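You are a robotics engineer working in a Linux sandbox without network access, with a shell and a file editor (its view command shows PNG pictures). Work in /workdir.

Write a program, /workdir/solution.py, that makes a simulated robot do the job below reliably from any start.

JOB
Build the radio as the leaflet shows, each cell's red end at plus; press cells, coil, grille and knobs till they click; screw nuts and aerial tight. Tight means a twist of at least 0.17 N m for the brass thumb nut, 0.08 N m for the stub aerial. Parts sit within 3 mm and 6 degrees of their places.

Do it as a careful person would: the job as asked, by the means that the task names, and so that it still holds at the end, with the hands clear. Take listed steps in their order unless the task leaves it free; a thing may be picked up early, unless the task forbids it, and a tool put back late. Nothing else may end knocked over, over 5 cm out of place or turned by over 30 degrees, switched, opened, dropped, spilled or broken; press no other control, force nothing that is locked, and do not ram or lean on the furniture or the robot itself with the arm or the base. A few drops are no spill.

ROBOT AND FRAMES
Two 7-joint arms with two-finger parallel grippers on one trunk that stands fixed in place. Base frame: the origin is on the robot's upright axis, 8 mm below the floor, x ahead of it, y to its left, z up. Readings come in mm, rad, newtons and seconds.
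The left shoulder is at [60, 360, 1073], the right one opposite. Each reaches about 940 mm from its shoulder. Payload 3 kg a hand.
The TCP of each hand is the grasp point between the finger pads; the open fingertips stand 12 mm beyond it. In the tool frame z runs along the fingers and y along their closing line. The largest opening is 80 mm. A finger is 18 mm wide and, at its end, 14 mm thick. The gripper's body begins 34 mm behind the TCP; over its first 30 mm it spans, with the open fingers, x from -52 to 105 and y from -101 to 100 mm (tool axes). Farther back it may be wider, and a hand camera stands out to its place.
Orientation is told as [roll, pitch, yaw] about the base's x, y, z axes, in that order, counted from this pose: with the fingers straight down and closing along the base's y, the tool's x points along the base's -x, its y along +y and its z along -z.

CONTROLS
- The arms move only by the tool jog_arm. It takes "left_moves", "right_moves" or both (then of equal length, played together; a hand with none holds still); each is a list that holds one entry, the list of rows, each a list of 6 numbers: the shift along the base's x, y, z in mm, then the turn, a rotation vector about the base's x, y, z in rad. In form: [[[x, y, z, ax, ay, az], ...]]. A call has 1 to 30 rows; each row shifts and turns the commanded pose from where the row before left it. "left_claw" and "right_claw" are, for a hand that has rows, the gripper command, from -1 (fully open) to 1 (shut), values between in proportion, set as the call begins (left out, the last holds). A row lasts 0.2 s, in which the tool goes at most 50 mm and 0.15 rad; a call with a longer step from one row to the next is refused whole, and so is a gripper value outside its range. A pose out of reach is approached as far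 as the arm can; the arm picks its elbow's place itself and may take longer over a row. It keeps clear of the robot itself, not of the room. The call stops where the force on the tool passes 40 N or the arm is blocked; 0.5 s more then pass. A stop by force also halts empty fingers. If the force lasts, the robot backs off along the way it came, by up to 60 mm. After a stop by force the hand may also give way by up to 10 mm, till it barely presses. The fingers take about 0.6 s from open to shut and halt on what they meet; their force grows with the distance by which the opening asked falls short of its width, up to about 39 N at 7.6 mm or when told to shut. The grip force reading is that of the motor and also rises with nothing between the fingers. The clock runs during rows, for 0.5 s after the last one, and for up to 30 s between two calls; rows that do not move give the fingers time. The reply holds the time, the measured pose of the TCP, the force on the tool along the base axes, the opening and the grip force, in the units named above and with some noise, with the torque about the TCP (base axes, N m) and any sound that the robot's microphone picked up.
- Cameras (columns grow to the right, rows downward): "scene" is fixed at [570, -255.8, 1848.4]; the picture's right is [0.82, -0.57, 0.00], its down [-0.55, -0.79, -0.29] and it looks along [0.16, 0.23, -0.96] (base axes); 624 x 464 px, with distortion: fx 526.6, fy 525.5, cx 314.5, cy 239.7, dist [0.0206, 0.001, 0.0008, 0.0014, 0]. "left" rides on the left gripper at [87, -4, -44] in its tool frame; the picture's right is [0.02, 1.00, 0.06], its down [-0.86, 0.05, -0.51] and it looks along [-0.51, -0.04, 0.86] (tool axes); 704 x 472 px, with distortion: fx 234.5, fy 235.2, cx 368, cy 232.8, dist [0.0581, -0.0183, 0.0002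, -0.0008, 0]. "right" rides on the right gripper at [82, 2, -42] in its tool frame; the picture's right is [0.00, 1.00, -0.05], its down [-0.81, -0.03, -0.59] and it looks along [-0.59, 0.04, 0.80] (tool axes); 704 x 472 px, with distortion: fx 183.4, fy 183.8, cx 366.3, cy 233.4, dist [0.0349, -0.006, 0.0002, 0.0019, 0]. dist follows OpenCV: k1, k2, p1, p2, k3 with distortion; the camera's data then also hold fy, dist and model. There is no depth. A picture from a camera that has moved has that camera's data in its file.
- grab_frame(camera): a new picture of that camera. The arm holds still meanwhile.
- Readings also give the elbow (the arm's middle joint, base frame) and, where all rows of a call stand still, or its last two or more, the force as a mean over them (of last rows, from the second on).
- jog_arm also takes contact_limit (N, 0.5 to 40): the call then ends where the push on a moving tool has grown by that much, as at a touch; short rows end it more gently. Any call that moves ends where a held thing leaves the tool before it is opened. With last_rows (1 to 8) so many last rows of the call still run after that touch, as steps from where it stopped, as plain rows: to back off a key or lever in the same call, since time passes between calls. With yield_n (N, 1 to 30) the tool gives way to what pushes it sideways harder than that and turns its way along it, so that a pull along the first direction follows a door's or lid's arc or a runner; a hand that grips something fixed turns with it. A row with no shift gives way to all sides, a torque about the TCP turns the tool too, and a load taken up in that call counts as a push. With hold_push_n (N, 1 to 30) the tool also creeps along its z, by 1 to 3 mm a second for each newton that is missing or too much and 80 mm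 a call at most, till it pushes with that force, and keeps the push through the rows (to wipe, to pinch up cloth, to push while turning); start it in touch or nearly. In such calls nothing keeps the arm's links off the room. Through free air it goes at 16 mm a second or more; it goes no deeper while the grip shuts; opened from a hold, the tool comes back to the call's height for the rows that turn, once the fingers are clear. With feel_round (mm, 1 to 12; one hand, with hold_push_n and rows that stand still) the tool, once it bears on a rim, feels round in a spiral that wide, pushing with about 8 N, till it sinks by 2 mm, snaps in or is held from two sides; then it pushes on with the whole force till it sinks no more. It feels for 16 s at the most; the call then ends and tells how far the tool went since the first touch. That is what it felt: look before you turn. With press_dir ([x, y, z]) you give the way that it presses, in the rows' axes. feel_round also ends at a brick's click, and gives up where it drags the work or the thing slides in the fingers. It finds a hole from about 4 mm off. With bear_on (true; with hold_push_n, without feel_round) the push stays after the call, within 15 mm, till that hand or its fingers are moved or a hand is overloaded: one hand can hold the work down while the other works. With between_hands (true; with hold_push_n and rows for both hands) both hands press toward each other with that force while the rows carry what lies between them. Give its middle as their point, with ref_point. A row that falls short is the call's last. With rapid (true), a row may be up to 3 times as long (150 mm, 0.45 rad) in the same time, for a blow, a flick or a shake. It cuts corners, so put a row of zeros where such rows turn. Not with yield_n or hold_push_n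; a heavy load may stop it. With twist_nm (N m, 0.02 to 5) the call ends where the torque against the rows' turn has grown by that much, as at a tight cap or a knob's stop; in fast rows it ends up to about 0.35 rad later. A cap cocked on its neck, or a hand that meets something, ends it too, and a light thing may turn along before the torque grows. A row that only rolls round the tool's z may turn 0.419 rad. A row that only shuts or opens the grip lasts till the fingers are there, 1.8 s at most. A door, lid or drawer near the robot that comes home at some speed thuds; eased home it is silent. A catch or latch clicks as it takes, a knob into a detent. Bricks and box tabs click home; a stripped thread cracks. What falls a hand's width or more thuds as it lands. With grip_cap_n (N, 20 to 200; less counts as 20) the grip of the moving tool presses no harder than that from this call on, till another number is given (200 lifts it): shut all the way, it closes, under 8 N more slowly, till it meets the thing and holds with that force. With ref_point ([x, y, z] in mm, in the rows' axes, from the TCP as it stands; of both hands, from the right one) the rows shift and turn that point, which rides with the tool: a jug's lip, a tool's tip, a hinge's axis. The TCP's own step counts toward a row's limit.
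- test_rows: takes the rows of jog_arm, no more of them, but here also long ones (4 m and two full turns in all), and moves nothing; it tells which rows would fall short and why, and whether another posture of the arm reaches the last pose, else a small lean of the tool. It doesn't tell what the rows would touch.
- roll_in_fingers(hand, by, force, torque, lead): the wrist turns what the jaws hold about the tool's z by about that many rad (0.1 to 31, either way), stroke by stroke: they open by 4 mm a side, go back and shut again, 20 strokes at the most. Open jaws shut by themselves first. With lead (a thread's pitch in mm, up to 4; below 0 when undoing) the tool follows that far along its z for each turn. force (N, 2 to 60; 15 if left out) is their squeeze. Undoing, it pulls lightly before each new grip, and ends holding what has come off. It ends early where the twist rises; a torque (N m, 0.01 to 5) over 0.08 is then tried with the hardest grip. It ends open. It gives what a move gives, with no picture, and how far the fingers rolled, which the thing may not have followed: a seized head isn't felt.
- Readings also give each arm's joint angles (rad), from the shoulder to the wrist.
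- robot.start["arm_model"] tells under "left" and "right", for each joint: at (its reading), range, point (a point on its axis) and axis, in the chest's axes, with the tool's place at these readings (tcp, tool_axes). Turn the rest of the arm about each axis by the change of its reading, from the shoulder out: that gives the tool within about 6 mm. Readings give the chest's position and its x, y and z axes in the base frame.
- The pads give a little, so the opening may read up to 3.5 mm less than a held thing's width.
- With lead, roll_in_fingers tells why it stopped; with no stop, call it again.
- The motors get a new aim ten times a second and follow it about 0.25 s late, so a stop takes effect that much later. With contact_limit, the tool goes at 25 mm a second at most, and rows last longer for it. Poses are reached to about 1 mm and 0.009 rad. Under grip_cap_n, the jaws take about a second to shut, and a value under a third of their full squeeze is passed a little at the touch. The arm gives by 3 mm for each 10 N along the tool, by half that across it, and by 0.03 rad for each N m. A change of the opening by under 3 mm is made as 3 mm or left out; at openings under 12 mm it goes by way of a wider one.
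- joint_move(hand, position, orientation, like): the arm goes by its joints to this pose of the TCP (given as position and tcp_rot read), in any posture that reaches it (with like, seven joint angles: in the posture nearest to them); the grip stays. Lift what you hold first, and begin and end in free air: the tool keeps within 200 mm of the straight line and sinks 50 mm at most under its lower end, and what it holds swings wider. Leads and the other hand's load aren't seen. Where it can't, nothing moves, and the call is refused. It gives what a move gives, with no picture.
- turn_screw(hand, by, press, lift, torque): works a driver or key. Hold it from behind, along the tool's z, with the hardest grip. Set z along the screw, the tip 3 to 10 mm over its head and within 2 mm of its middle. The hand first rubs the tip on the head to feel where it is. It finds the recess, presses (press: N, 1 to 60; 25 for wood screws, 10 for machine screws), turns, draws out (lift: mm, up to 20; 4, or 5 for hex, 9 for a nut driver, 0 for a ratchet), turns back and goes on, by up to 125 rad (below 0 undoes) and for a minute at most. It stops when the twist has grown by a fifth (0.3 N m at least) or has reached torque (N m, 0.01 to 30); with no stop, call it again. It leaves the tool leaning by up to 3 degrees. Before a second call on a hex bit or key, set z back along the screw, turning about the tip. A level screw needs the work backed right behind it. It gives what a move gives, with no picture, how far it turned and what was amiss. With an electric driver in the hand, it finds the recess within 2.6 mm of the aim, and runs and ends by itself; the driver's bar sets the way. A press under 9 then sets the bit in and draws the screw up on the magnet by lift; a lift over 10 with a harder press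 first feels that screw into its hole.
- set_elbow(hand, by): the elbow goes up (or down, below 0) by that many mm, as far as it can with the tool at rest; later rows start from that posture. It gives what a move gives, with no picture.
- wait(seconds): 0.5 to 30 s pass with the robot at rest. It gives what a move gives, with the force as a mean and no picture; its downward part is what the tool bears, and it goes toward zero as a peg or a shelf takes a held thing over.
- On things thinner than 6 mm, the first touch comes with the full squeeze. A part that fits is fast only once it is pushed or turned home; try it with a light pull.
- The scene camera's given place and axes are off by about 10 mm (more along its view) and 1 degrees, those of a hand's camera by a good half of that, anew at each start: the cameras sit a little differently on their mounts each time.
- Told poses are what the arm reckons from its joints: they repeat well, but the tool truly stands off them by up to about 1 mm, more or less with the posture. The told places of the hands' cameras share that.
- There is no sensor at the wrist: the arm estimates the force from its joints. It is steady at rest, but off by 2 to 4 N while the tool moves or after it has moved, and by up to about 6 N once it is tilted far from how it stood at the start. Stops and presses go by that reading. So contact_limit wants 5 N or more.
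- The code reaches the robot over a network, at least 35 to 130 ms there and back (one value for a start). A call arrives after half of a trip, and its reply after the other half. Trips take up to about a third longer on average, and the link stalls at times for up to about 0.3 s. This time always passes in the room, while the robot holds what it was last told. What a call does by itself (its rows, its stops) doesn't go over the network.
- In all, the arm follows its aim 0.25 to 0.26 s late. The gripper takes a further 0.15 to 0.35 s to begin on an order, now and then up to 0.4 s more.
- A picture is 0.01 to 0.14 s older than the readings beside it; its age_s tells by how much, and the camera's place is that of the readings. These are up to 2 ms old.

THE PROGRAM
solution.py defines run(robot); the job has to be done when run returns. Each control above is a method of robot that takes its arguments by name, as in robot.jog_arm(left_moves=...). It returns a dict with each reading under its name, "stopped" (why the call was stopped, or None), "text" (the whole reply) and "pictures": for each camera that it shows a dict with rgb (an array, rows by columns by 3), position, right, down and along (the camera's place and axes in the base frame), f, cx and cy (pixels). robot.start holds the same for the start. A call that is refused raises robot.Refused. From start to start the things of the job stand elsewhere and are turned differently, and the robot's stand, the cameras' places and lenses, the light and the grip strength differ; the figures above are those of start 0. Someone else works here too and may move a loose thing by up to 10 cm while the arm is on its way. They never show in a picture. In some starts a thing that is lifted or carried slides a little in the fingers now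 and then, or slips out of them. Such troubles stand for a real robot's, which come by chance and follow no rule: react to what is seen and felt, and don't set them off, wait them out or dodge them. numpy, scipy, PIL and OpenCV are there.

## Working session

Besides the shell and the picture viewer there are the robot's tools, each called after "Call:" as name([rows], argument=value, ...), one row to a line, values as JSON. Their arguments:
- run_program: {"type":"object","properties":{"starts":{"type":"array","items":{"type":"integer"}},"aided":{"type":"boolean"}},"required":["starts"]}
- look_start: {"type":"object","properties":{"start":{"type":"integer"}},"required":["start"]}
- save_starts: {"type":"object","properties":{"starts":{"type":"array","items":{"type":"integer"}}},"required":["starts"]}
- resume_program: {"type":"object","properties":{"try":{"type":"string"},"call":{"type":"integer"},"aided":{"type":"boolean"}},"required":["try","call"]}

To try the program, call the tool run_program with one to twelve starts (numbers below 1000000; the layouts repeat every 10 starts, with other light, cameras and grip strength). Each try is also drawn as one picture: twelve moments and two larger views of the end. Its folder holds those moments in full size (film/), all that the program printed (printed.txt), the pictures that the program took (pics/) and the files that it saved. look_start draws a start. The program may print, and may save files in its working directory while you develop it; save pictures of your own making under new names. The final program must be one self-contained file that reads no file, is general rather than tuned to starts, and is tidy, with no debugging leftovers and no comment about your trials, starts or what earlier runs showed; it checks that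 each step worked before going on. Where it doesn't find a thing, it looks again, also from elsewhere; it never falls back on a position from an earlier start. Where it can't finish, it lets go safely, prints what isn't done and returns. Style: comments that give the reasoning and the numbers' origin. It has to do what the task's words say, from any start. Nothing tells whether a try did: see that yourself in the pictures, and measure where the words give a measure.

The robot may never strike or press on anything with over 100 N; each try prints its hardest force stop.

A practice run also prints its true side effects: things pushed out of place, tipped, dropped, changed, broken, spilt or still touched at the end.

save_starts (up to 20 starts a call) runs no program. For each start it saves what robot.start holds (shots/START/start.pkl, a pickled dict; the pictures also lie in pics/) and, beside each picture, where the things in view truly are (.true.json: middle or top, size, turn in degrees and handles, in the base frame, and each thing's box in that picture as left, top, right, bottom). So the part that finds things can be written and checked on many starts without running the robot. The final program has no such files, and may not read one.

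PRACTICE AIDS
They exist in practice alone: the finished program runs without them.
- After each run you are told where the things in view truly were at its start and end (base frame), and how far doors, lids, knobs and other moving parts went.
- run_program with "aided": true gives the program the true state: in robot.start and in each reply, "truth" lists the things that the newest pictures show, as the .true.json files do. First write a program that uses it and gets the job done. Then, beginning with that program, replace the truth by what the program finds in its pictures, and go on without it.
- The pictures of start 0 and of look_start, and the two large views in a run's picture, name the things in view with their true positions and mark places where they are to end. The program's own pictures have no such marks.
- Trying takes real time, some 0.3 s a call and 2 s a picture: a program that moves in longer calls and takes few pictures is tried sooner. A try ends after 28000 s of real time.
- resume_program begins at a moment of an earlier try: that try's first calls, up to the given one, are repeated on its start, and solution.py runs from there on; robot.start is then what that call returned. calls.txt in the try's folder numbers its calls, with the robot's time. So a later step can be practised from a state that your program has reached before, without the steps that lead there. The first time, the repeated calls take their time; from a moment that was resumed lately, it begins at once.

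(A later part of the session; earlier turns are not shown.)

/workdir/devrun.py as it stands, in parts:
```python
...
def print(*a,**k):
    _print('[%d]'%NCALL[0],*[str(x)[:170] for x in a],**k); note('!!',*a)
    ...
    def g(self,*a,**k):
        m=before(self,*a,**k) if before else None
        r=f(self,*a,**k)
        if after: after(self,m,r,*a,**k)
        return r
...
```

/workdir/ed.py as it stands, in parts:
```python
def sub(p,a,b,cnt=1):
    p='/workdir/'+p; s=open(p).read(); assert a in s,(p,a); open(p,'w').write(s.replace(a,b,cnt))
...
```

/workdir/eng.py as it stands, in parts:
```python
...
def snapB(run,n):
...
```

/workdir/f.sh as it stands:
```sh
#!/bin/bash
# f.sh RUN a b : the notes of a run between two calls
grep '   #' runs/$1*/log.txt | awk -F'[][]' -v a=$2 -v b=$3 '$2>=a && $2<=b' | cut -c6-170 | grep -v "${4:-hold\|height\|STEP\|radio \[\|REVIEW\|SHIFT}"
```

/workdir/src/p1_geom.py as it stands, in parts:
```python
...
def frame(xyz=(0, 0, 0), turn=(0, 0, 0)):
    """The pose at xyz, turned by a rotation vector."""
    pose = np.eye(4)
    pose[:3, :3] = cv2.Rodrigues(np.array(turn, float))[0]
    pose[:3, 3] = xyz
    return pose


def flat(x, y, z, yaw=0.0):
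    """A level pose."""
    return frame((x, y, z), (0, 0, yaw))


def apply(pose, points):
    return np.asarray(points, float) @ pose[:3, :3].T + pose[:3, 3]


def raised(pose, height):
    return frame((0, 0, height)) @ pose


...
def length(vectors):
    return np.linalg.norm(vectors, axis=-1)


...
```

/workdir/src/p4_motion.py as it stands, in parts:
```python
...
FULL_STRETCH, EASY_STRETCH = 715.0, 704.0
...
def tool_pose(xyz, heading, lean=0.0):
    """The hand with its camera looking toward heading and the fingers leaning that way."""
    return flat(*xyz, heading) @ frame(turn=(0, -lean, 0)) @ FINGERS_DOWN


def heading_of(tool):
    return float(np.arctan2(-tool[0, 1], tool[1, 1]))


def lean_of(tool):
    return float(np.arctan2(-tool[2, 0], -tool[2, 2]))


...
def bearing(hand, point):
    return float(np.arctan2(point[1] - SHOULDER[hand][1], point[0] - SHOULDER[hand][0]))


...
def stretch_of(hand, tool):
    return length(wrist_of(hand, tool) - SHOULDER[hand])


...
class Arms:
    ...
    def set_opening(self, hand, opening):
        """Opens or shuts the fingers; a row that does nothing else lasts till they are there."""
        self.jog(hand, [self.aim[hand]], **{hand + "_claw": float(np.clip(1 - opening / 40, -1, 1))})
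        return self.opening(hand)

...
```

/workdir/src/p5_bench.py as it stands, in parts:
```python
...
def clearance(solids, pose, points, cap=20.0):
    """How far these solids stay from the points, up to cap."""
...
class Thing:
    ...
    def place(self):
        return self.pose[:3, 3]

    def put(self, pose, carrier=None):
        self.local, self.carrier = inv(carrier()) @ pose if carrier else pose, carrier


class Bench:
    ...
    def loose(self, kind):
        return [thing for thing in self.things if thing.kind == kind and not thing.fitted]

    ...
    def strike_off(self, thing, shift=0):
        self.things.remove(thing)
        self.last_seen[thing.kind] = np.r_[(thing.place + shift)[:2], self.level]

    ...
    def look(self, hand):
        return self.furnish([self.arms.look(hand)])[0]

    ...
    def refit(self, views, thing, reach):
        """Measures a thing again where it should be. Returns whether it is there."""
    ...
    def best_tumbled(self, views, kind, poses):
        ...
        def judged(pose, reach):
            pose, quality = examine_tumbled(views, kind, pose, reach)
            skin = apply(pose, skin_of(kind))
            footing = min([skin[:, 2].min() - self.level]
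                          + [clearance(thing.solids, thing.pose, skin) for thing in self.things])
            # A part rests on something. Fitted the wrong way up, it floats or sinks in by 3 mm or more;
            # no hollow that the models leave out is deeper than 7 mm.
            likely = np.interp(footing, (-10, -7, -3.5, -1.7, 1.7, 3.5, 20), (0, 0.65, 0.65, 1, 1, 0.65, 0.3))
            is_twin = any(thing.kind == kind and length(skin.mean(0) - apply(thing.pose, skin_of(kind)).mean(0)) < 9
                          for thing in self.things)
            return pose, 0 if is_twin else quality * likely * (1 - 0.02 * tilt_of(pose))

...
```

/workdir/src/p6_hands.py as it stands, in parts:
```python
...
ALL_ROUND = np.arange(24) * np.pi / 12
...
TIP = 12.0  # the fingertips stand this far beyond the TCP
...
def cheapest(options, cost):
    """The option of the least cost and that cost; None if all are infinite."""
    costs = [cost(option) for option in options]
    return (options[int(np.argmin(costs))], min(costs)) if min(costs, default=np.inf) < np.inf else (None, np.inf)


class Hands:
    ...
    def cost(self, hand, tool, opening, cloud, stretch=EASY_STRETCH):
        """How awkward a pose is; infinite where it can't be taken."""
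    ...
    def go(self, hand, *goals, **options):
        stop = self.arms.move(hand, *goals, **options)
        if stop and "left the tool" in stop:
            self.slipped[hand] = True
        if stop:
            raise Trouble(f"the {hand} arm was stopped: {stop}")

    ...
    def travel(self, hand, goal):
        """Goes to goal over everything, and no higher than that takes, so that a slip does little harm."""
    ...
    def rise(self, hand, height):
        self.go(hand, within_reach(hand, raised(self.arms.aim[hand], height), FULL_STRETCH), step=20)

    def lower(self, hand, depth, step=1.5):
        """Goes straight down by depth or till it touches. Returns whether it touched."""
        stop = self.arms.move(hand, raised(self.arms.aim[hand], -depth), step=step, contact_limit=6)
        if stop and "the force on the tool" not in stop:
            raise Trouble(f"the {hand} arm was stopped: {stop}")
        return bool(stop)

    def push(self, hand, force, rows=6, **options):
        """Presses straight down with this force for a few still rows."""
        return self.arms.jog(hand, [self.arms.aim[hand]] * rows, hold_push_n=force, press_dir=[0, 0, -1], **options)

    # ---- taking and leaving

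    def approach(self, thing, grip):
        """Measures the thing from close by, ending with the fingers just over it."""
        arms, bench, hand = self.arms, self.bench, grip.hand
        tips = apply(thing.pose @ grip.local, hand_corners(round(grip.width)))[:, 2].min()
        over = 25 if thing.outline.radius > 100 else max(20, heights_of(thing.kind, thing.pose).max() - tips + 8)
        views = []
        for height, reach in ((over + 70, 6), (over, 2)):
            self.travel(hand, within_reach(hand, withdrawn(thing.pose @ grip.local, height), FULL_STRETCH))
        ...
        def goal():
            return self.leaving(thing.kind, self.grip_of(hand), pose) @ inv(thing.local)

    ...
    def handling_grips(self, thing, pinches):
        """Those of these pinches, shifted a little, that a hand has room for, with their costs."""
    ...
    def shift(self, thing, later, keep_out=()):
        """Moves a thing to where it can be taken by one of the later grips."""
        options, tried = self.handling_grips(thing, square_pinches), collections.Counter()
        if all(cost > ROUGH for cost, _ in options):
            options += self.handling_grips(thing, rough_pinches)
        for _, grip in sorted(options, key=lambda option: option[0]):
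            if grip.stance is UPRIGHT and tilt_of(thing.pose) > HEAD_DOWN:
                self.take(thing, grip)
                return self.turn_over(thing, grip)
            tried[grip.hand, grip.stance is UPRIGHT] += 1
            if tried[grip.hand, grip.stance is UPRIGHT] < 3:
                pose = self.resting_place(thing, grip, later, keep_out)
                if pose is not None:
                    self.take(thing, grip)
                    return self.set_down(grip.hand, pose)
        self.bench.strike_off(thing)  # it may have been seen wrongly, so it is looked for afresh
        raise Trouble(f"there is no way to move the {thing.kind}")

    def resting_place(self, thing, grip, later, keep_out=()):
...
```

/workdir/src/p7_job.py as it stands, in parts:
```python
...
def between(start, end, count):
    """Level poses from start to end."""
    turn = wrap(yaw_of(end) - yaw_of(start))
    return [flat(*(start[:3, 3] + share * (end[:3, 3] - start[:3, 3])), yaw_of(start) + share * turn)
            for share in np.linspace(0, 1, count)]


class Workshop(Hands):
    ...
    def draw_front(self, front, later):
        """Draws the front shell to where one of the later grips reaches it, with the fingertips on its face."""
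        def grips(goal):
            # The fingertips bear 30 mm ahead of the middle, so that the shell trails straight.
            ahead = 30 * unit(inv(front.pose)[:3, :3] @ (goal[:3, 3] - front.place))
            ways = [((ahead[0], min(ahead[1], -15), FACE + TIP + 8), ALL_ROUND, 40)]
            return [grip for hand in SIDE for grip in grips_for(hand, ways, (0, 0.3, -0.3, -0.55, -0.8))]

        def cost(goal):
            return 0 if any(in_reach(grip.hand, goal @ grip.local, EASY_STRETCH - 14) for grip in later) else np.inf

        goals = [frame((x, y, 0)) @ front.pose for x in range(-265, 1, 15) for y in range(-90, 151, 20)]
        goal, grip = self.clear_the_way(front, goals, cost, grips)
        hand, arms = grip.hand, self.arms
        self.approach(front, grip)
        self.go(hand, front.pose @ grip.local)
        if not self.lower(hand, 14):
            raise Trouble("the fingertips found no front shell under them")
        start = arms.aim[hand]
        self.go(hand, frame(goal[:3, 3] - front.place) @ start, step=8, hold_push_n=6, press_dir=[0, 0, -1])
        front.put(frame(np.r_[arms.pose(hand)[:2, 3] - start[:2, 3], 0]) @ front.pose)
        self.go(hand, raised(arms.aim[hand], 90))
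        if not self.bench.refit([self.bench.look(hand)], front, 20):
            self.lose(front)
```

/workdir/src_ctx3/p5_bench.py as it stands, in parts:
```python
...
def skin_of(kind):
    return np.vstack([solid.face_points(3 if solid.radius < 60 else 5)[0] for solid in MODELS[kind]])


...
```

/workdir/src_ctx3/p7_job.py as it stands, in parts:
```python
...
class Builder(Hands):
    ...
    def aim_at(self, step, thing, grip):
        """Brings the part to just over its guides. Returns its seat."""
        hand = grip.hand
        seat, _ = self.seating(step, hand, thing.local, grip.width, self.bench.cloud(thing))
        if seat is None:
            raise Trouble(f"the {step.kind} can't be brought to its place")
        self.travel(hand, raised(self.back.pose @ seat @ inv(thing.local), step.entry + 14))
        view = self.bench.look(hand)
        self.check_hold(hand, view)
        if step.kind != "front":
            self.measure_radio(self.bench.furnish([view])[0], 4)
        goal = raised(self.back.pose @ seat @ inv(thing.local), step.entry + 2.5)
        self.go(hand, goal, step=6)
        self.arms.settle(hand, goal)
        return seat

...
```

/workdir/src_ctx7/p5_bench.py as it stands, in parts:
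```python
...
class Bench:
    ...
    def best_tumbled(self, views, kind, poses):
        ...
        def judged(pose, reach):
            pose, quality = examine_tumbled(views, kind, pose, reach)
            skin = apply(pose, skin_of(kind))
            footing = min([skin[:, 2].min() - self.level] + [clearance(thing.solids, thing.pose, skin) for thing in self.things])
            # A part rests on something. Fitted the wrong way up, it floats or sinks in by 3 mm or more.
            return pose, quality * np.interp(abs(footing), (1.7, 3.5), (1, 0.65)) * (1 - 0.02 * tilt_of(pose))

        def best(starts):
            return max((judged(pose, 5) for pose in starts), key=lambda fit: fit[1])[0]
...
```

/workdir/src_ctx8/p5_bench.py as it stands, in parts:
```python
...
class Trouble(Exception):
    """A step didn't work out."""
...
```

Call:
run_program(starts=[1500,1501,1502,1503,1504,1505,1506,1507,1508,1509])

```text
start 1500: the program ran to its end; ended at 2870 s after 1369 calls; force stops 0; side effects: none; picture: runs/042_start1500/film.png
truly, at the start (base frame, mm): radio back shell middle [747.0, -40.0, 766.0], turned -104.0 degrees; red choke middle [652.0, -223.0, 751.0], turned 122.0 degrees; round radio speaker middle [793.0, 118.0, 752.0], turned -81.0 degrees; blue radio board middle [784.0, 281.0, 762.0], turned -101.0 degrees; green radio board middle [846.0, 207.0, 762.0], turned -83.0 degrees; radio front shell middle [901.0, -325.0, 759.0], turned -118.0 degrees; copper aerial coil middle [645.0, 253.0, 745.0], turned -68.0 degrees; purple laptop cell middle [600.0, 155.0, 746.0], turned -112.0 degrees; purple laptop cell middle [675.0, 170.0, 746.0], turned -102.0 degrees; brass thumb nut middle [629.0, -187.0, 745.0],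 turned -92.0 degrees; brass thumb nut middle [594.0, -290.0, 745.0], turned -104.0 degrees; black speaker grille middle [906.0, 108.0, 745.0], turned -114.0 degrees; red radio knob middle [736.0, 136.0, 746.0], turned -97.0 degrees; white radio knob middle [766.0, -273.0, 746.0], turned -51.0 degrees; stub aerial middle [658.0, -371.0, 772.0], turned -116.0 degrees; porcelain lamp holder middle [831.0, 491.0, 752.0], turned -66.0 degrees
truly, at the end (base frame, mm): radio back shell middle [651.0, -33.0, 766.0], turned -90.0 degrees; radio front shell middle [651.0, -33.0, 775.0], turned -90.0 degrees; brass thumb nut middle [702.0, -135.0, 790.0], turned -130.0 degrees; brass thumb nut middle [599.0, 69.0, 790.0], turned -101.0 degrees; black speaker grille middle [652.0, 29.0, 788.0], turned -130.0 degrees; red radio knob middle [615.0, -45.0, 792.0], turned -47.0 degrees; white radio knob middle [615.0, -110.0, 792.0], turned 23.0 degrees; stub aerial middle [702.0, 66.0, 819.0], turned -75.0 degrees; round silver motor middle [630.0, -574.0, 764.0], turned -84.0 degrees; teal block battery middle [730.0, -577.0, 761.0], turned -50.0 degrees; white phone charger middle [717.0, -659.0, 751.0], turned -158.0 degrees; green screwdriver middle [804.0, -491.0, 749.0], turned -9.0 degrees; porcelain lamp holder middle [802.0, 636.0, 752.0], turned -108.0 degrees; tall blue capacitor middle [834.0, -683.0, 758.0], turned -67.0 degrees; porcelain lamp holder middle [831.0, 491.0, 752.0], turned -66.0 degrees; black lamp collar middle [857.0, 580.0, 752.0], turned -96.0 degrees
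[77] DROP coil 9/10
[129] Trying again: the fingers shut to 0.0 mm on the coil.
[241] DROP cell 5/10
[345] DROP cell 9/10
[409] DROP choke 2/5
[515] DROP speaker 2/8
[610] DROP green board 2/15
[705] DROP blue board 4/16
[857] DROP front 8/15
[1070] DROP grille 10/10
[1158] DROP red knob 3/10
[1295] DROP aerial 1/19
[1369] The radio is built.

start 1501: the program ran to its end; ended at 2268 s after 1139 calls; force stops 0; side effects: none; picture: runs/042_start1501/film.png
truly, at the start (base frame, mm): radio back shell middle [792.0, 18.0, 761.0], turned -107.0 degrees; red choke middle [742.0, -220.0, 746.0], turned 34.0 degrees; round radio speaker middle [802.0, 250.0, 747.0], turned -89.0 degrees; blue radio board middle [743.0, 330.0, 757.0], turned -69.0 degrees; green radio board middle [843.0, 332.0, 757.0], turned -126.0 degrees; radio front shell middle [867.0, -260.0, 754.0], turned -79.0 degrees; copper aerial coil middle [596.0, -109.0, 740.0], turned 83.0 degrees; purple laptop cell middle [577.0, 107.0, 741.0], turned 110.0 degrees; purple laptop cell middle [669.0, 302.0, 741.0], turned -89.0 degrees; brass thumb nut middle [581.0, 284.0, 740.0], turned -76.0 degrees; brass thumb nut middle [672.0, -138.0, 740.0], turned -60.0 degrees; black speaker grille middle [889.0, 253.0, 740.0], turned -84.0 degrees; red radio knob middle [648.0, 232.0, 741.0], turned -102.0 degrees; white radio knob middle [642.0, -248.0, 741.0], turned -76.0 degrees; stub aerial middle [663.0, -320.0, 767.0], turned -57.0 degrees; porcelain lamp holder middle [736.0, 548.0, 747.0], turned -123.0 degrees
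truly, at the end (base frame, mm): radio back shell middle [708.0, 29.0, 761.0], turned -107.0 degrees; radio front shell middle [708.0, 30.0, 770.0], turned -107.0 degrees; brass thumb nut middle [689.0, 142.0, 785.0], turned -107.0 degrees; brass thumb nut middle [728.0, -84.0, 785.0], turned -11.0 degrees; black speaker grille middle [727.0, 89.0, 783.0], turned -73.0 degrees; red radio knob middle [671.0, 28.0, 787.0], turned -120.0 degrees; white radio knob middle [651.0, -34.0, 787.0], turned -64.0 degrees; stub aerial middle [786.0, 110.0, 814.0], turned -28.0 degrees; round silver motor middle [627.0, -552.0, 759.0], turned -122.0 degrees; porcelain lamp holder middle [739.0, 624.0, 747.0], turned -105.0 degrees; porcelain lamp holder middle [736.0, 548.0, 747.0], turned -123.0 degrees; teal block battery middle [692.0, -462.0, 756.0], turned -116.0 degrees; white phone charger middle [753.0, -547.0, 746.0], turned -55.0 degrees; tall blue capacitor middle [827.0, -593.0, 753.0], turned -94.0 degrees; black lamp collar middle [825.0, 694.0, 747.0], turned -87.0 degrees; blue marker middle [843.0, -501.0, 742.0], turned 6.0 degrees
[77] DROP coil 6/11
[183] DROP cell 2/13
[282] DROP cell 2/11
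[365] DROP choke 1/8
[443] DROP speaker 6/8
[629] DROP front 7/13
[735] DROP nut 9/9
[816] DROP nut 3/5
[954] DROP grille 1/9
[1139] The radio is built.

start 1502: the program ran to its end; ended at 2396 s after 1185 calls; force stops 0; side effects: none; picture: runs/042_start1502/film.png
truly, at the start (base frame, mm): radio back shell middle [731.0, -1.0, 765.0], turned -85.0 degrees; red choke middle [693.0, -159.0, 750.0], turned -68.0 degrees; round radio speaker middle [779.0, 185.0, 751.0], turned -90.0 degrees; blue radio board middle [754.0, 301.0, 761.0], turned -78.0 degrees; green radio board middle [847.0, 336.0, 761.0], turned -76.0 degrees; radio front shell middle [839.0, -281.0, 758.0], turned -89.0 degrees; copper aerial coil middle [613.0, 127.0, 744.0], turned -76.0 degrees; purple laptop cell middle [587.0, 253.0, 745.0], turned -105.0 degrees; purple laptop cell middle [699.0, 273.0, 745.0], turned -75.0 degrees; brass thumb nut middle [593.0, -164.0, 744.0], turned -81.0 degrees; brass thumb nut middle [677.0, -230.0, 744.0], turned -106.0 degrees; black speaker grille middle [872.0, 194.0, 744.0], turned -73.0 degrees; red radio knob middle [713.0, -212.0, 745.0], turned -110.0 degrees; white radio knob middle [683.0, 156.0, 745.0], turned -61.0 degrees; stub aerial middle [597.0, -308.0, 771.0], turned -114.0 degrees; teal block battery middle [639.0, -471.0, 760.0], turned -58.0 degrees
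truly, at the end (base frame, mm): radio back shell middle [638.0, 0.0, 765.0], turned -84.0 degrees; radio front shell middle [638.0, 1.0, 774.0], turned -84.0 degrees; brass thumb nut middle [575.0, 96.0, 789.0], turned -66.0 degrees; brass thumb nut middle [701.0, -96.0, 789.0], turned -103.0 degrees; black speaker grille middle [632.0, 62.0, 786.0], turned -98.0 degrees; red radio knob middle [603.0, -15.0, 791.0], turned -70.0 degrees; white radio knob middle [611.0, -81.0, 791.0], turned 143.0 degrees; stub aerial middle [678.0, 105.0, 818.0], turned -68.0 degrees; round silver motor middle [671.0, -556.0, 763.0], turned -140.0 degrees; porcelain lamp holder middle [702.0, 596.0, 751.0], turned -76.0 degrees; teal block battery middle [639.0, -471.0, 760.0], turned -58.0 degrees; white phone charger middle [760.0, -583.0, 750.0], turned -62.0 degrees; green screwdriver middle [806.0, -452.0, 748.0], turned 6.0 degrees; tall blue capacitor middle [833.0, -564.0, 757.0], turned -103.0 degrees; blue marker middle [836.0, -509.0, 746.0], turned 13.0 degrees; black lamp collar middle [863.0, 630.0, 751.0], turned -40.0 degrees
[91] Trying again: the coil isn't where it was.
[136] DROP coil 6/6
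[181] Trying again: the coil isn't where it was.
[318] DROP choke 1/4
[437] DROP speaker 8/9
[542] DROP blue board 3/15
[795] DROP grille 1/10
[838] Trying again: the grille isn't where it was.
[965] DROP white knob 6/11
[1120] DROP aerial 18/18
[1185] The radio is built.

start 1503: the program ran to its end; ended at 3373 s after 1199 calls; force stops 0; side effects: none; picture: runs/042_start1503/film.png
truly, at the start (base frame, mm): radio back shell middle [669.0, 46.0, 764.0], turned -90.0 degrees; red choke middle [729.0, -127.0, 749.0], turned 85.0 degrees; round radio speaker middle [776.0, 247.0, 750.0], turned -75.0 degrees; blue radio board middle [767.0, 341.0, 760.0], turned -93.0 degrees; green radio board middle [890.0, 303.0, 760.0], turned -67.0 degrees; radio front shell middle [846.0, -239.0, 757.0], turned -82.0 degrees; copper aerial coil middle [684.0, 348.0, 743.0], turned 101.0 degrees; purple laptop cell middle [556.0, 332.0, 744.0], turned -86.0 degrees; purple laptop cell middle [565.0, 135.0, 744.0], turned 80.0 degrees; brass thumb nut middle [810.0, -52.0, 743.0], turned -110.0 degrees; brass thumb nut middle [627.0, -225.0, 743.0], turned -41.0 degrees; black speaker grille middle [817.0, 184.0, 743.0], turned -64.0 degrees; red radio knob middle [634.0, -152.0, 744.0], turned -97.0 degrees; white radio knob middle [670.0, 250.0, 744.0], turned -95.0 degrees; stub aerial middle [632.0, -297.0, 770.0], turned -121.0 degrees; green screwdriver middle [907.0, -421.0, 747.0], turned 6.0 degrees
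truly, at the end (base frame, mm): radio back shell middle [669.0, 45.0, 764.0], turned -90.0 degrees; round radio speaker middle [670.0, 107.0, 762.0], turned -45.0 degrees; blue radio board middle [633.0, 34.0, 768.0], turned -91.0 degrees; green radio board middle [633.0, -33.0, 768.0], turned -90.0 degrees; radio front shell middle [669.0, 44.0, 773.0], turned -91.0 degrees; brass thumb nut middle [810.0, -52.0, 743.0], turned -110.0 degrees; brass thumb nut middle [627.0, -225.0, 743.0], turned -41.0 degrees; black speaker grille middle [817.0, 184.0, 743.0], turned -64.0 degrees; red radio knob middle [634.0, -152.0, 744.0], turned -97.0 degrees; white radio knob middle [670.0, 250.0, 744.0], turned -95.0 degrees; stub aerial middle [632.0, -297.0, 770.0], turned -121.0 degrees; round silver motor middle [633.0, -593.0, 762.0], turned -147.0 degrees; teal block battery middle [681.0, -522.0, 759.0], turned -20.0 degrees; porcelain lamp holder middle [697.0, 588.0, 750.0], turned -142.0 degrees; white phone charger middle [746.0, -537.0, 749.0], turned -71.0 degrees; tall blue capacitor middle [814.0, -576.0, 756.0], turned -64.0 degrees
[116] DROP coil 2/11
[303] DROP choke 1/5
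[528] DROP front 15/15
[591] Trying again: the front isn't to be seen.
[652] Trying again: the front isn't to be seen.
[713] Trying again: the front isn't to be seen.
[773] Trying again: the front isn't to be seen.
[834] Trying again: the front isn't to be seen.
[895] Trying again: the front isn't to be seen.
[957] Trying again: the front isn't to be seen.
[1018] Trying again: the front isn't to be seen.
[1077] Trying again: the front isn't to be seen.
[1137] Trying again: the front isn't to be seen.
[1198] Trying again: the front isn't to be seen.
[1198] Given up: no attempt worked.
[1199] Not fitted: front, nut, nut, grille, red knob, white knob, aerial

start 1504: the program ran to its end; ended at 2637 s after 1328 calls; force stops 0; side effects: none; picture: runs/042_start1504/film.png
truly, at the start (base frame, mm): radio back shell middle [771.0, -98.0, 761.0], turned -83.0 degrees; red choke middle [617.0, -169.0, 747.0], turned 42.0 degrees; round radio speaker middle [807.0, 117.0, 748.0], turned -90.0 degrees; blue radio board middle [903.0, 231.0, 758.0], turned -74.0 degrees; green radio board middle [763.0, 229.0, 758.0], turned -123.0 degrees; radio front shell middle [853.0, -377.0, 755.0], turned -92.0 degrees; copper aerial coil middle [677.0, 230.0, 741.0], turned -114.0 degrees; purple laptop cell middle [696.0, 117.0, 742.0], turned 84.0 degrees; purple laptop cell middle [609.0, 154.0, 742.0], turned 88.0 degrees; brass thumb nut middle [613.0, -218.0, 741.0], turned -81.0 degrees; brass thumb nut middle [635.0, -278.0, 741.0], turned -86.0 degrees; black speaker grille middle [894.0, 141.0, 741.0], turned -99.0 degrees; red radio knob middle [735.0, 63.0, 742.0], turned -100.0 degrees; white radio knob middle [727.0, -332.0, 742.0],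 turned -104.0 degrees; stub aerial middle [613.0, -330.0, 768.0], turned -108.0 degrees; porcelain lamp holder middle [794.0, 454.0, 748.0], turned -52.0 degrees
truly, at the end (base frame, mm): radio back shell middle [675.0, -61.0, 761.0], turned -91.0 degrees; radio front shell middle [676.0, -60.0, 771.0], turned -91.0 degrees; brass thumb nut middle [726.0, -164.0, 785.0], turned 34.0 degrees; brass thumb nut middle [625.0, 42.0, 785.0], turned -68.0 degrees; black speaker grille middle [677.0, 2.0, 783.0], turned -108.0 degrees; red radio knob middle [640.0, -72.0, 788.0], turned 161.0 degrees; white radio knob middle [639.0, -138.0, 788.0], turned -105.0 degrees; stub aerial middle [728.0, 39.0, 815.0], turned -70.0 degrees; round silver motor middle [622.0, -616.0, 760.0], turned -149.0 degrees; teal block battery middle [665.0, -560.0, 757.0], turned -101.0 degrees; white phone charger middle [709.0, -637.0, 747.0], turned -79.0 degrees; porcelain lamp holder middle [762.0, 583.0, 748.0], turned -70.0 degrees; green screwdriver middle [814.0, -535.0, 745.0], turned 7.0 degrees; tall blue capacitor middle [814.0, -677.0, 754.0], turned -89.0 degrees; porcelain lamp holder middle [794.0, 454.0, 748.0], turned -52.0 degrees; black lamp collar middle [855.0, 596.0, 748.0], turned -132.0 degrees
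[123] DROP coil 1/10
[224] DROP cell 12/12
[362] DROP speaker 4/6
[463] DROP green board 10/17
[649] Trying again: the right arm was stopped: stopped in row 2 (right hand): the held thing left the tool
[813] DROP nut 6/7
[1003] DROP grille 7/11
[1116] DROP red knob 4/11
[1257] DROP aerial 4/17
[1328] The radio is built.

start 1505: the program ran to its end; ended at 4230 s after 1542 calls; force stops 0; side effects: none; picture: runs/042_start1505/film.png
truly, at the start (base frame, mm): radio back shell middle [729.0, -70.0, 753.0], turned -87.0 degrees; red choke middle [726.0, -253.0, 739.0], turned 141.0 degrees; round radio speaker middle [869.0, 49.0, 740.0], turned -84.0 degrees; blue radio board middle [758.0, 221.0, 750.0], turned -44.0 degrees; green radio board middle [841.0, 244.0, 750.0], turned -95.0 degrees; radio front shell middle [922.0, -328.0, 747.0], turned -80.0 degrees; copper aerial coil middle [607.0, -324.0, 733.0], turned 15.0 degrees; purple laptop cell middle [604.0, 183.0, 734.0], turned -126.0 degrees; purple laptop cell middle [670.0, 212.0, 734.0], turned -83.0 degrees; brass thumb nut middle [587.0, -151.0, 733.0], turned -96.0 degrees; brass thumb nut middle [636.0, 87.0, 733.0], turned -105.0 degrees; black speaker grille middle [890.0, 154.0, 733.0], turned -93.0 degrees; red radio knob middle [742.0, 89.0, 734.0], turned -52.0 degrees; white radio knob middle [643.0, -219.0, 734.0], turned -110.0 degrees; stub aerial middle [739.0, -405.0, 760.0], turned -95.0 degrees; teal block battery middle [697.0, -521.0, 749.0], turned -53.0 degrees
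truly, at the end (base frame, mm): radio back shell middle [687.0, -60.0, 753.0], turned -90.0 degrees; round radio speaker middle [687.0, 1.0, 752.0], turned -21.0 degrees; blue radio board middle [651.0, -72.0, 758.0], turned -90.0 degrees; green radio board middle [652.0, -138.0, 758.0], turned -89.0 degrees; radio front shell middle [685.0, -61.0, 771.0], turned -89.0 degrees; brass thumb nut middle [587.0, -151.0, 733.0], turned -96.0 degrees; brass thumb nut middle [635.0, 87.0, 733.0], turned -104.0 degrees; black speaker grille middle [890.0, 154.0, 733.0], turned -93.0 degrees; red radio knob middle [742.0, 89.0, 734.0], turned -52.0 degrees; white radio knob middle [643.0, -219.0, 734.0], turned -110.0 degrees; stub aerial middle [674.0, -406.0, 760.0], turned -96.0 degrees; round silver motor middle [626.0, -680.0, 752.0], turned -82.0 degrees; teal block battery middle [697.0, -521.0, 749.0], turned -53.0 degrees; porcelain lamp holder middle [755.0, 568.0, 740.0], turned -39.0 degrees; white phone charger middle [764.0, -681.0, 739.0], turned -56.0 degrees; green screwdriver middle [803.0, -545.0, 737.0], turned 48.0 degrees
[132] Trying again: the cell isn't where it was.
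[179] DROP cell 6/15
[279] DROP choke 4/5
[445] DROP speaker 5/7
[568] DROP green board 1/13
[647] DROP blue board 7/14
[783] DROP front 12/14
[859] Trying again: the front isn't to be seen.
[935] Trying again: the front isn't to be seen.
[995] Trying again: the front isn't to be seen.
[1069] Trying again: the front isn't to be seen.
[1144] Trying again: the front isn't to be seen.
[1203] Trying again: the front isn't to be seen.
[1277] Trying again: the front isn't to be seen.
[1352] Trying again: the front isn't to be seen.
[1409] Trying again: the front isn't to be seen.
[1482] Trying again: the front isn't to be seen.
[1541] Trying again: the front isn't to be seen.
[1541] Given up: no attempt worked.
[1542] Not fitted: front, nut, nut, grille, red knob, white knob, aerial

start 1506: the program ran to its end; ended at 2675 s after 1333 calls; force stops 0; side effects: none; picture: runs/042_start1506/film.png
truly, at the start (base frame, mm): radio back shell middle [659.0, -7.0, 764.0], turned -76.0 degrees; red choke middle [529.0, -186.0, 749.0], turned -61.0 degrees; round radio speaker middle [752.0, 199.0, 750.0], turned -90.0 degrees; blue radio board middle [915.0, 137.0, 760.0], turned -99.0 degrees; green radio board middle [720.0, 322.0, 760.0], turned -79.0 degrees; radio front shell middle [770.0, -268.0, 757.0], turned -73.0 degrees; copper aerial coil middle [554.0, 246.0, 743.0], turned 76.0 degrees; purple laptop cell middle [670.0, 270.0, 744.0], turned 111.0 degrees; purple laptop cell middle [589.0, 180.0, 744.0], turned -97.0 degrees; brass thumb nut middle [573.0, -69.0, 743.0], turned -120.0 degrees; brass thumb nut middle [518.0, -239.0, 743.0], turned -70.0 degrees; black speaker grille middle [836.0, 71.0, 743.0], turned -90.0 degrees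; red radio knob middle [526.0, 33.0, 744.0], turned -83.0 degrees; white radio knob middle [638.0, -212.0, 744.0], turned -119.0 degrees; stub aerial middle [644.0, -308.0, 770.0], turned -114.0 degrees; teal block battery middle [615.0, -504.0, 759.0], turned -56.0 degrees
truly, at the end (base frame, mm): radio back shell middle [659.0, -8.0, 764.0], turned -76.0 degrees; radio front shell middle [659.0, -8.0, 773.0], turned -76.0 degrees; brass thumb nut middle [734.0, -95.0, 788.0], turned -57.0 degrees; brass thumb nut middle [584.0, 78.0, 788.0], turned -52.0 degrees; black speaker grille middle [644.0, 52.0, 785.0], turned -74.0 degrees; red radio knob middle [628.0, -28.0, 790.0], turned -60.0 degrees; white radio knob middle [643.0, -92.0, 790.0], turned -143.0 degrees; stub aerial middle [684.0, 101.0, 817.0], turned -88.0 degrees; round silver motor middle [542.0, -571.0, 762.0], turned -148.0 degrees; white phone charger middle [651.0, -584.0, 749.0], turned -79.0 degrees; teal block battery middle [615.0, -504.0, 759.0], turned -56.0 degrees; tall blue capacitor middle [713.0, -623.0, 756.0], turned -70.0 degrees; porcelain lamp holder middle [730.0, 573.0, 750.0], turned -144.0 degrees; dark red scent bottle middle [773.0, -635.0, 769.0], turned -103.0 degrees; green screwdriver middle [747.0, -460.0, 747.0], turned 36.0 degrees; porcelain lamp holder middle [757.0, 672.0, 750.0], turned -153.0 degrees
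[63] DROP coil 4/10
[227] DROP choke 7/8
[341] DROP speaker 8/8
[401] DROP green board 10/18
[519] DROP blue board 1/11
[604] DROP front 7/13
[745] DROP nut 3/8
[886] DROP grille 6/7
[998] Trying again: the grille lies the other way up.
[1097] DROP red knob 2/7
[1183] DROP white knob 2/6
[1262] DROP aerial 4/18
[1333] The radio is built.

start 1507: the program ran to its end; ended at 1354 s after 541 calls; force stops 0; side effects: none; picture: runs/042_start1507/film.png
truly, at the start (base frame, mm): radio back shell middle [804.0, -56.0, 761.0], turned -82.0 degrees; red choke middle [656.0, -88.0, 746.0], turned -106.0 degrees; round radio speaker middle [742.0, 112.0, 747.0], turned -69.0 degrees; blue radio board middle [776.0, 261.0, 757.0], turned -68.0 degrees; green radio board middle [904.0, 241.0, 757.0], turned -80.0 degrees; radio front shell middle [874.0, -351.0, 754.0], turned -105.0 degrees; copper aerial coil middle [662.0, -189.0, 740.0], turned 177.0 degrees; purple laptop cell middle [616.0, 131.0, 741.0], turned -93.0 degrees; purple laptop cell middle [653.0, 232.0, 741.0], turned -22.0 degrees; brass thumb nut middle [636.0, -257.0, 740.0], turned -62.0 degrees; brass thumb nut middle [686.0, 125.0, 740.0], turned -105.0 degrees; black speaker grille middle [854.0, 126.0, 740.0], turned -102.0 degrees; red radio knob middle [761.0, -258.0, 741.0], turned -95.0 degrees; white radio knob middle [670.0, 44.0, 741.0], turned -91.0 degrees; stub aerial middle [710.0, -329.0, 767.0], turned -133.0 degrees; teal block battery middle [709.0, -549.0, 756.0], turned -121.0 degrees
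truly, at the end (base frame, mm): radio back shell middle [698.0, -76.0, 761.0], turned -81.0 degrees; red choke middle [676.0, -390.0, 746.0], turned -105.0 degrees; round radio speaker middle [742.0, 112.0, 747.0], turned -69.0 degrees; blue radio board middle [776.0, 261.0, 757.0], turned -68.0 degrees; green radio board middle [904.0, 241.0, 757.0], turned -80.0 degrees; radio front shell middle [874.0, -351.0, 754.0], turned -105.0 degrees; copper aerial coil middle [729.0, -84.0, 744.0], turned -165.0 degrees; purple laptop cell middle [616.0, 131.0, 741.0], turned -93.0 degrees; purple laptop cell middle [653.0, 232.0, 741.0], turned -22.0 degrees; brass thumb nut middle [636.0, -257.0, 740.0], turned -62.0 degrees; brass thumb nut middle [686.0, 125.0, 740.0], turned -105.0 degrees; black speaker grille middle [854.0, 126.0, 740.0], turned -102.0 degrees; red radio knob middle [761.0, -258.0, 741.0], turned -95.0 degrees; white radio knob middle [662.0, 74.0, 741.0], turned -91.0 degrees; stub aerial middle [710.0, -329.0, 767.0], turned -133.0 degrees; round silver motor middle [678.0, -651.0, 759.0], turned -61.0 degrees
[139] DROP coil 6/10
[179] Trying again: the coil isn't where it was.
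[226] Trying again: there is no way to move the coil.
[259] Trying again: there is no way to move the coil.
[292] Trying again: there is no way to move the coil.
[326] Trying again: there is no way to move the coil.
[359] Trying again: there is no way to move the coil.
[392] Trying again: there is no way to move the coil.
[426] Trying again: there is no way to move the coil.
[459] Trying again: there is no way to move the coil.
[492] Trying again: there is no way to move the coil.
[539] Trying again: there is no way to move the coil.
[539] Given up: no attempt worked.
[541] Not fitted: coil, cell, cell, choke, speaker, green board, blue board, front, nut, nut, grille, red

start 1508: the program ran to its end; ended at 2404 s after 1217 calls; force stops 0; side effects: none; picture: runs/042_start1508/film.png
truly, at the start (base frame, mm): radio back shell middle [708.0, 21.0, 755.0], turned -80.0 degrees; red choke middle [643.0, -170.0, 740.0], turned -92.0 degrees; round radio speaker middle [763.0, 207.0, 741.0], turned -92.0 degrees; blue radio board middle [880.0, 256.0, 751.0], turned -93.0 degrees; green radio board middle [816.0, 330.0, 751.0], turned -58.0 degrees; radio front shell middle [799.0, -242.0, 748.0], turned -84.0 degrees; copper aerial coil middle [577.0, -125.0, 734.0], turned -164.0 degrees; purple laptop cell middle [516.0, 265.0, 735.0], turned -85.0 degrees; purple laptop cell middle [641.0, 304.0, 735.0], turned -28.0 degrees; brass thumb nut middle [588.0, 163.0, 734.0], turned -69.0 degrees; brass thumb nut middle [566.0, -167.0, 734.0], turned -93.0 degrees; black speaker grille middle [837.0, 112.0, 734.0], turned -61.0 degrees; red radio knob middle [619.0, -253.0, 735.0], turned -101.0 degrees; white radio knob middle [629.0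, 195.0, 735.0], turned -67.0 degrees; stub aerial middle [575.0, -283.0, 761.0], turned -117.0 degrees; green screwdriver middle [800.0, -446.0, 738.0], turned -6.0 degrees
truly, at the end (base frame, mm): radio back shell middle [700.0, 16.0, 755.0], turned -78.0 degrees; radio front shell middle [700.0, 16.0, 764.0], turned -78.0 degrees; brass thumb nut middle [771.0, -74.0, 779.0], turned -148.0 degrees; brass thumb nut middle [628.0, 105.0, 779.0], turned -67.0 degrees; black speaker grille middle [688.0, 77.0, 776.0], turned -50.0 degrees; red radio knob middle [667.0, -3.0, 781.0], turned -85.0 degrees; white radio knob middle [680.0, -68.0, 781.0], turned -73.0 degrees; stub aerial middle [729.0, 124.0, 808.0], turned -84.0 degrees; round silver motor middle [585.0, -581.0, 753.0], turned -135.0 degrees; teal block battery middle [646.0, -559.0, 750.0], turned -70.0 degrees; white phone charger middle [697.0, -531.0, 740.0], turned -69.0 degrees; porcelain lamp holder middle [721.0, 550.0, 741.0], turned -94.0 degrees; tall blue capacitor middle [805.0, -600.0, 747.0], turned -91.0 degrees; brown switch dome middle [815.0, 574.0, 739.0], turned -74.0 degrees; green screwdriver middle [800.0, -446.0, 738.0], turned -6.0 degrees; blue marker middle [837.0, -520.0, 736.0], turned 0.0 degrees
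[77] DROP coil 4/12
[226] DROP choke 4/6
[325] DROP speaker 2/7
[517] DROP front 10/13
[648] DROP nut 1/13
[918] DROP red knob 11/12
[984] DROP white knob 10/12
[1122] DROP aerial 9/16
[1217] The radio is built.

start 1509: the program ran to its end; ended at 3555 s after 1788 calls; force stops 0; side effects: none; picture: runs/042_start1509/film.png
truly, at the start (base frame, mm): radio back shell middle [725.0, 78.0, 765.0], turned -102.0 degrees; red choke middle [602.0, -75.0, 750.0], turned -79.0 degrees; round radio speaker middle [781.0, 242.0, 751.0], turned -101.0 degrees; blue radio board middle [928.0, 292.0, 761.0], turned 63.0 degrees; green radio board middle [844.0, 351.0, 761.0], turned 87.0 degrees; radio front shell middle [857.0, -258.0, 758.0], turned -109.0 degrees; copper aerial coil middle [605.0, 85.0, 744.0], turned -84.0 degrees; purple laptop cell middle [549.0, 342.0, 745.0], turned -91.0 degrees; purple laptop cell middle [653.0, 316.0, 745.0], turned -33.0 degrees; brass thumb nut middle [579.0, -147.0, 744.0], turned -91.0 degrees; brass thumb nut middle [666.0, -210.0, 744.0], turned -85.0 degrees; black speaker grille middle [861.0, 200.0, 744.0], turned -62.0 degrees; red radio knob middle [637.0, -177.0, 745.0], turned -79.0 degrees; white radio knob middle [705.0, 254.0, 745.0], turned -116.0 degrees; stub aerial middle [693.0, -268.0, 771.0], turned -51.0 degrees; teal block battery middle [687.0, -515.0, 760.0], turned -125.0 degrees
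truly, at the end (base frame, mm): radio back shell middle [711.0, 59.0, 765.0], turned -104.0 degrees; radio front shell middle [712.0, 60.0, 774.0], turned -104.0 degrees; brass thumb nut middle [686.0, 171.0, 789.0], turned -71.0 degrees; brass thumb nut middle [736.0, -52.0, 789.0], turned -98.0 degrees; black speaker grille middle [728.0, 120.0, 786.0], turned -56.0 degrees; red radio knob middle [674.0, 57.0, 791.0], turned 98.0 degrees; white radio knob middle [657.0, -7.0, 791.0], turned 42.0 degrees; stub aerial middle [786.0, 144.0, 818.0], turned 46.0 degrees; round silver motor middle [642.0, -587.0, 763.0], turned -95.0 degrees; teal block battery middle [687.0, -515.0, 760.0], turned -125.0 degrees; white phone charger middle [740.0, -582.0, 750.0], turned -85.0 degrees; porcelain lamp holder middle [739.0, 641.0, 751.0], turned -45.0 degrees; porcelain lamp holder middle [736.0, 729.0, 751.0], turned -111.0 degrees; black lamp collar middle [807.0, 678.0, 751.0], turned -119.0 degrees; tall blue capacitor middle [883.0, -582.0, 757.0], turned -114.0 degrees; white pocket tray middle [829.0, -753.0, 747.0], turned -86.0 degrees
[102] DROP coil 3/8
[217] DROP cell 11/16
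[322] DROP cell 11/13
[425] DROP choke 1/5
[506] Trying again: the right arm was stopped: stopped in row 5 (right hand): the held thing left the tool
[608] Trying again: the left arm was stopped: stopped in row 2 (left hand): the held thing left the tool; 
[716] DROP green board 9/17
[764] Trying again: the fingers met something on the way down to the green board.
[888] DROP blue board 10/15
[1010] DROP front 13/14
[1253] Trying again: the left arm was stopped: stopped in row 4 (left hand): the held thing left the tool; 
[1333] DROP red knob 6/11
[1401] Trying again: the right arm was stopped: stopped in row 20 (right hand): the held thing left the too
[1516] DROP white knob 10/12
[1643] DROP aerial 2/16
[1788] The radio is built.
```

```bash
cd /workdir && ./f.sh 042_start1503 520 660 "hold\|height\|SHIFT"; echo; ./f.sh 042_start1505 780 940 "hold\|height\|SHIFT"; echo; ./f.sh 042_start1507 139 262 "hold\|height"
```

```text
[522] refit front [0.4, -0.1, 0.5] 0.84
[522] refit front [-0.2, 0.0, -0.1] 0.87
[526] took 24 23.8
[528] !! DROP front 15/15
[552] REVIEW missing ['front'] new []
[565] FIND front [687.0, 7.0, 736.0] False 0.3 at [669.9, 91.2, 751.8] tilt 0.0
[578] FIND front [685.0, 15.0, 736.0] False 0.05 at [675.0, -1.1, 739.4] tilt 0.18
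[591] FIND front [685.0, 85.0, 736.0] False 0.02 at [677.2, 39.8, 748.7] tilt 0.18
[591] STEP front cpu 250
[591] !! Trying again: the front isn't to be seen.
[612] REVIEW missing ['front'] new []
[626] FIND front [687.0, 7.0, 736.0] False 0.3 at [669.9, 90.6, 751.7] tilt 0.0
[639] FIND front [755.0, 15.0, 736.0] False 0.26 at [669.9, 95.8, 751.8] tilt 0.0
[652] FIND front [715.0, -50.0, 736.0] False 0.17 at [671.4, 38.3, 738.3] tilt 0.02
[652] STEP front cpu 389
[652] !! Trying again: the front isn't to be seen.

[781] took 24 23.8
[783] !! DROP front 12/14
[807] REVIEW missing [] new [('front', 567, 397)]
[820] FIND front [568.0, 398.0, 725.0] False 0.11 at [651.4, 442.8, 745.0] tilt 0.16
[833] FIND front [701.0, -100.0, 725.0] False 0.1 at [677.2, -8.2, 738.4] tilt 0.1
[846] FIND front [700.0, -60.0, 725.0] False 0.15 at [685.3, -59.4, 749.4] tilt 0.07
[859] FIND front [700.0, -130.0, 725.0] False 0.17 at [685.1, -59.4, 749.5] tilt 0.07
[859] STEP front cpu 348
[859] !! Trying again: the front isn't to be seen.
[881] REVIEW missing [] new [('front', 921, 395)]
[895] FIND front [921.0, 396.0, 725.0] False 0.27 at [958.2, 419.5, 727.5] tilt 0.01
[909] FIND front [701.0, -100.0, 725.0] False 0.15 at [685.2, -59.4, 749.5] tilt 0.07
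[922] FIND front [750.0, -10.0, 725.0] False 0.15 at [685.6, -59.5, 749.3] tilt 0.07
[935] FIND front [765.0, -90.0, 725.0] False 0.16 at [685.7, -8.6, 729.6] tilt 0.08
[935] STEP front cpu 518
[935] !! Trying again: the front isn't to be seen.

[139] !! DROP coil 6/10
[163] radio [-0.1, 0.2, 0.4] 0.72
[163] REVIEW missing ['coil'] new []
[175] FIND coil [728.0, -73.0, 732.0] True 0.53 at [730.3, -83.5, 749.6] tilt 0.4
[175] STEP coil cpu 33
[175] SHIFT coil [730.0, -84.0, 750.0]
[175] take coil right [730.0, -84.0, 750.0] lean 0.0 0.0 [-6.3, -0.1, 14.9]
[179] refit coil [-0.3, 0.8, 0.4] 0.33 at [730.0, -82.7, 750.0] tilt 0.41
[179] !! Trying again: the coil isn't where it was.
[201] radio [-0.0, 0.1, -0.2] 0.78
[201] REVIEW missing ['coil'] new []
[213] FIND coil [730.0, -84.0, 732.0] True 0.44 at [731.4, -85.0, 748.8] tilt 0.47
[226] FIND coil [725.0, -85.0, 732.0] True 0.72 at [729.3, -84.0, 743.1] tilt 0.01
[226] STEP coil cpu 76
[226] SHIFT coil [729.0, -84.0, 743.0]
[226] !! Trying again: there is no way to move the coil.
[247] radio [0.0, -0.1, -0.2] 0.71
[247] REVIEW missing ['coil'] new []
[259] FIND coil [729.0, -84.0, 732.0] True 0.74 at [729.3, -84.1, 743.0] tilt 0.0
[259] STEP coil cpu 109
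[259] SHIFT coil [729.0, -84.0, 743.0]
[259] !! Trying again: there is no way to move the coil.
```

```bash
cd /workdir && cat > t2.py <<'E'
from ed import *
sub('src/p5_bench.py','''            # A part rests on something. Fitted the wrong way up, it floats or sinks in by 3 mm or more;
            # no hollow that the models leave out is deeper than 7 mm.
''','''            # A part rests on something. Fitted the wrong way up, it floats or sinks in by 3 mm or more.
            # Of the hollows that the models leave out, only the front shell's is deeper than 7 mm.
            footing = max(footing, min(0, skin[:, 2].min() - self.level)) if kind == "front" else footing
''')
sub('src/p6_hands.py','''    # ---- taking and leaving
''','''    def drag(self, hand, shift, step):
        """Sets the fingertips on what lies just under them and draws it along. Returns how far they went."""
        if not self.lower(hand, 14):
            raise Trouble("the fingertips found nothing under them")
        start = self.arms.aim[hand]
        self.go(hand, frame(shift) @ start, step=step, hold_push_n=6, press_dir=[0, 0, -1])
        return np.r_[self.arms.pose(hand)[:2, 3] - start[:2, 3], 0]

    # ---- taking and leaving
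''')
between('src/p7_job.py','        hand, arms = grip.hand, self.arms\n        self.approach(front, grip)','        if not self.bench.refit([self.bench.look(hand)], front, 20):','''        hand = grip.hand
        self.approach(front, grip)
        self.go(hand, front.pose @ grip.local)
        front.put(frame(self.drag(hand, goal[:3, 3] - front.place, 8)) @ front.pose)
        self.go(hand, raised(self.arms.aim[hand], 90))
''')
sub('src/p6_hands.py','''        self.bench.strike_off(thing)  # it may have been seen wrongly, so it is looked for afresh
        raise Trouble(f"there is no way to move the {thing.kind}")
''','''        try:
            self.nudge(thing)
        finally:
            self.bench.strike_off(thing)  # it has moved or may have been seen wrongly, so it is looked for afresh
        raise Trouble(f"the {thing.kind} couldn't be pinched where it lay")

    def nudge(self, thing):
        """Draws a thing to where it can be pinched, with the shut fingertips on its top."""
        pose, skin, cloud = thing.pose, apply(thing.pose, skin_of(thing.kind)), self.bench.cloud(thing)
        top, beside = skin[skin[:, 2] > skin[:, 2].max() - 1.5], cloud[cloud[:, 2] > skin[:, 2].min() + 3]
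        # Leaning fingers bear with the edge of their tips, 9 mm off their middle.
        touches = [(hand, tool_pose(point, bearing(hand, point) + turn, lean) @ frame((9 * (lean < 0), 0, -TIP)), point)
                   for hand in SIDE for point in 0.25 * top.mean(0) + 0.75 * top[::1 + len(top) // 40]
                   for turn, lean in [(turn, 0) for turn in ALL_ROUND[::2]] + [(np.pi, -0.5), (np.pi, -0.9)]]

        def outlook(shift):
            thing.put(frame(shift) @ pose)
            if min(clearance(thing.solids, frame(share * shift) @ pose, beside) for share in (0.3, 0.6, 1)) < -1:
                return np.inf
            return min((cost for cost, _ in self.handling_grips(thing, square_pinches)), default=np.inf)

        shift, _ = cheapest([apply(flat(0, 0, 0, turn), (way, 0, 0)) for way in (12, 40) for turn in ALL_ROUND[::2]],
                            outlook)
        thing.put(pose)
        touch, _ = cheapest(touches * (shift is not None), lambda touch: length(touch[2] - top.mean(0)) / 3 + sum(
            self.cost(touch[0], frame(share * shift) @ touch[1], 0, cloud, FULL_STRETCH) for share in (0, 0.5, 1)))
        if touch:
            hand, tool, _ = touch
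            self.travel(hand, raised(tool, 30))
            self.arms.set_opening(hand, 0)
            self.go(hand, raised(tool, 7), step=6)
            self.drag(hand, shift, 3)
            self.rise(hand, 60)
''')
E
python3 t2.py; cat > t.py <<'E'
from eng import *; import time
def trial(B,t):
    out=[]
    B.travel=lambda h,g: out.append((h,g[:3,3].round(0).tolist(),round(heading_of(g),2),round(lean_of(g),2),round(stretch_of(h,raised(g,-30)))))
    B.arms.set_opening=lambda *a:0; B.go=lambda *a,**k:0; B.rise=lambda *a:0
    B.drag=lambda h,s,st: out.append(s.round(0).tolist())
    t0=time.time(); n=len(B.handling_grips(t,square_pinches)+B.handling_grips(t,rough_pinches)); B.nudge(t); print(t.kind,t.place.round(0),'grips',n,out,round(time.time()-t0))
B=snapB('042_start1507',259); trial(B,B.bench.loose('coil')[0])
for kind in ('grille','speaker','green board','aerial','red knob'):
  for r in (897,908):
    B=snapB('042_start1507',259); t=B.bench.loose(kind)[0]; t.put(flat(60+r*np.cos(-.3),360+r*np.sin(-.3),t.place[2],0.3)); trial(B,t)
E
timeout 550 python3 -u t.py; cat find1.py | head -20
```

```text
coil [729. -84. 743.] grips 0 [('left', [735.0, -81.0, 794.0], 2.56, -0.5, 652), [-6.0, -10.0, 0.0]] 56
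grille [917.  95. 732.] grips 0 [('left', [903.0, 104.0, 791.0], 2.85, -0.9, 710), [-35.0, 20.0, 0.0]] 6
grille [927.  92. 732.] grips 0 [('left', [903.0, 97.0, 789.0], 2.84, -0.9, 713), [-35.0, 20.0, 0.0]] 6
speaker [917.  95. 732.] grips 0 [('left', [909.0, 95.0, 806.0], 2.84, -0.9, 713), [-35.0, -20.0, 0.0]] 13
speaker [927.  92. 732.] grips 0 [('left', [907.0, 102.0, 806.0], 2.85, -0.9, 710), [-35.0, -20.0, 0.0]] 5
green board [917.  95. 733.] grips 0 [('left', [912.0, 97.0, 827.0], 2.84, -0.9, 709), [-20.0, 35.0, 0.0]] 13
green board [927.  92. 733.] grips 0 [] 8
aerial [917.  95. 732.] grips 52 [('left', [912.0, 97.0, 845.0], 2.84, -0.9, 703), [-40.0, 0.0, 0.0]] 13
aerial [927.  92. 732.] grips 0 [('left', [922.0, 94.0, 845.0], 2.84, -0.9, 714), [-35.0, 20.0, 0.0]] 9
red knob [917.  95. 732.] grips 0 [('left', [906.0, 98.0, 794.0], 2.84, -0.9, 713), [-20.0, 35.0, 0.0]] 7
red knob [927.  92. 732.] grips 0 [] 9
from finds import *; import time,pickle
from multiprocessing import Pool
J=int(os.environ.get('J',0))
def one(f):
    views,b=views_of(f); t0=time.time(); kind=f['kind']; place=f['place']+(J>0)*np.r_[np.random.default_rng(J+f['n']).uniform(-8,8,2),0]
    P=tumbled_poses(views,kind,place,b.cloud()); pose,q=b.best_tumbled(views,kind,P)
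    o=OLD.get((f['run'],f['n'])); hit=None
    if o and o[1]>SURE:
        M=OUTLINES[kind].middle; ax=0 if kind in REST else 2
        hit=[i for i,p in enumerate(P) if length(apply(p,M)-apply(o[0],M))<8 and abs(p[:3,ax]@o[0][:3,ax])>.9]
    return f,pose,q,time.time()-t0,hit
OLD=pickle.load(open('find_base.pkl','rb'))
if __name__=='__main__':
    F=[]
    for d in sorted(glob.glob('runs/0[2-9][0-9]_*')):
        r=d.split('/')[-1]
        if r[:3]<'024' or not os.path.exists(d+'/log.txt') or not glob.glob(d+'/pics/*.png'): continue
        if len(sys.argv)>2 and not any(a in r for a in sys.argv[2:]): continue
        ff=finds(r); F+=[f for f in ff if f['ok']]+[f for f in ff if not f['ok']][:4]
    with Pool(2) as p: R=p.map(one,F,1)
```

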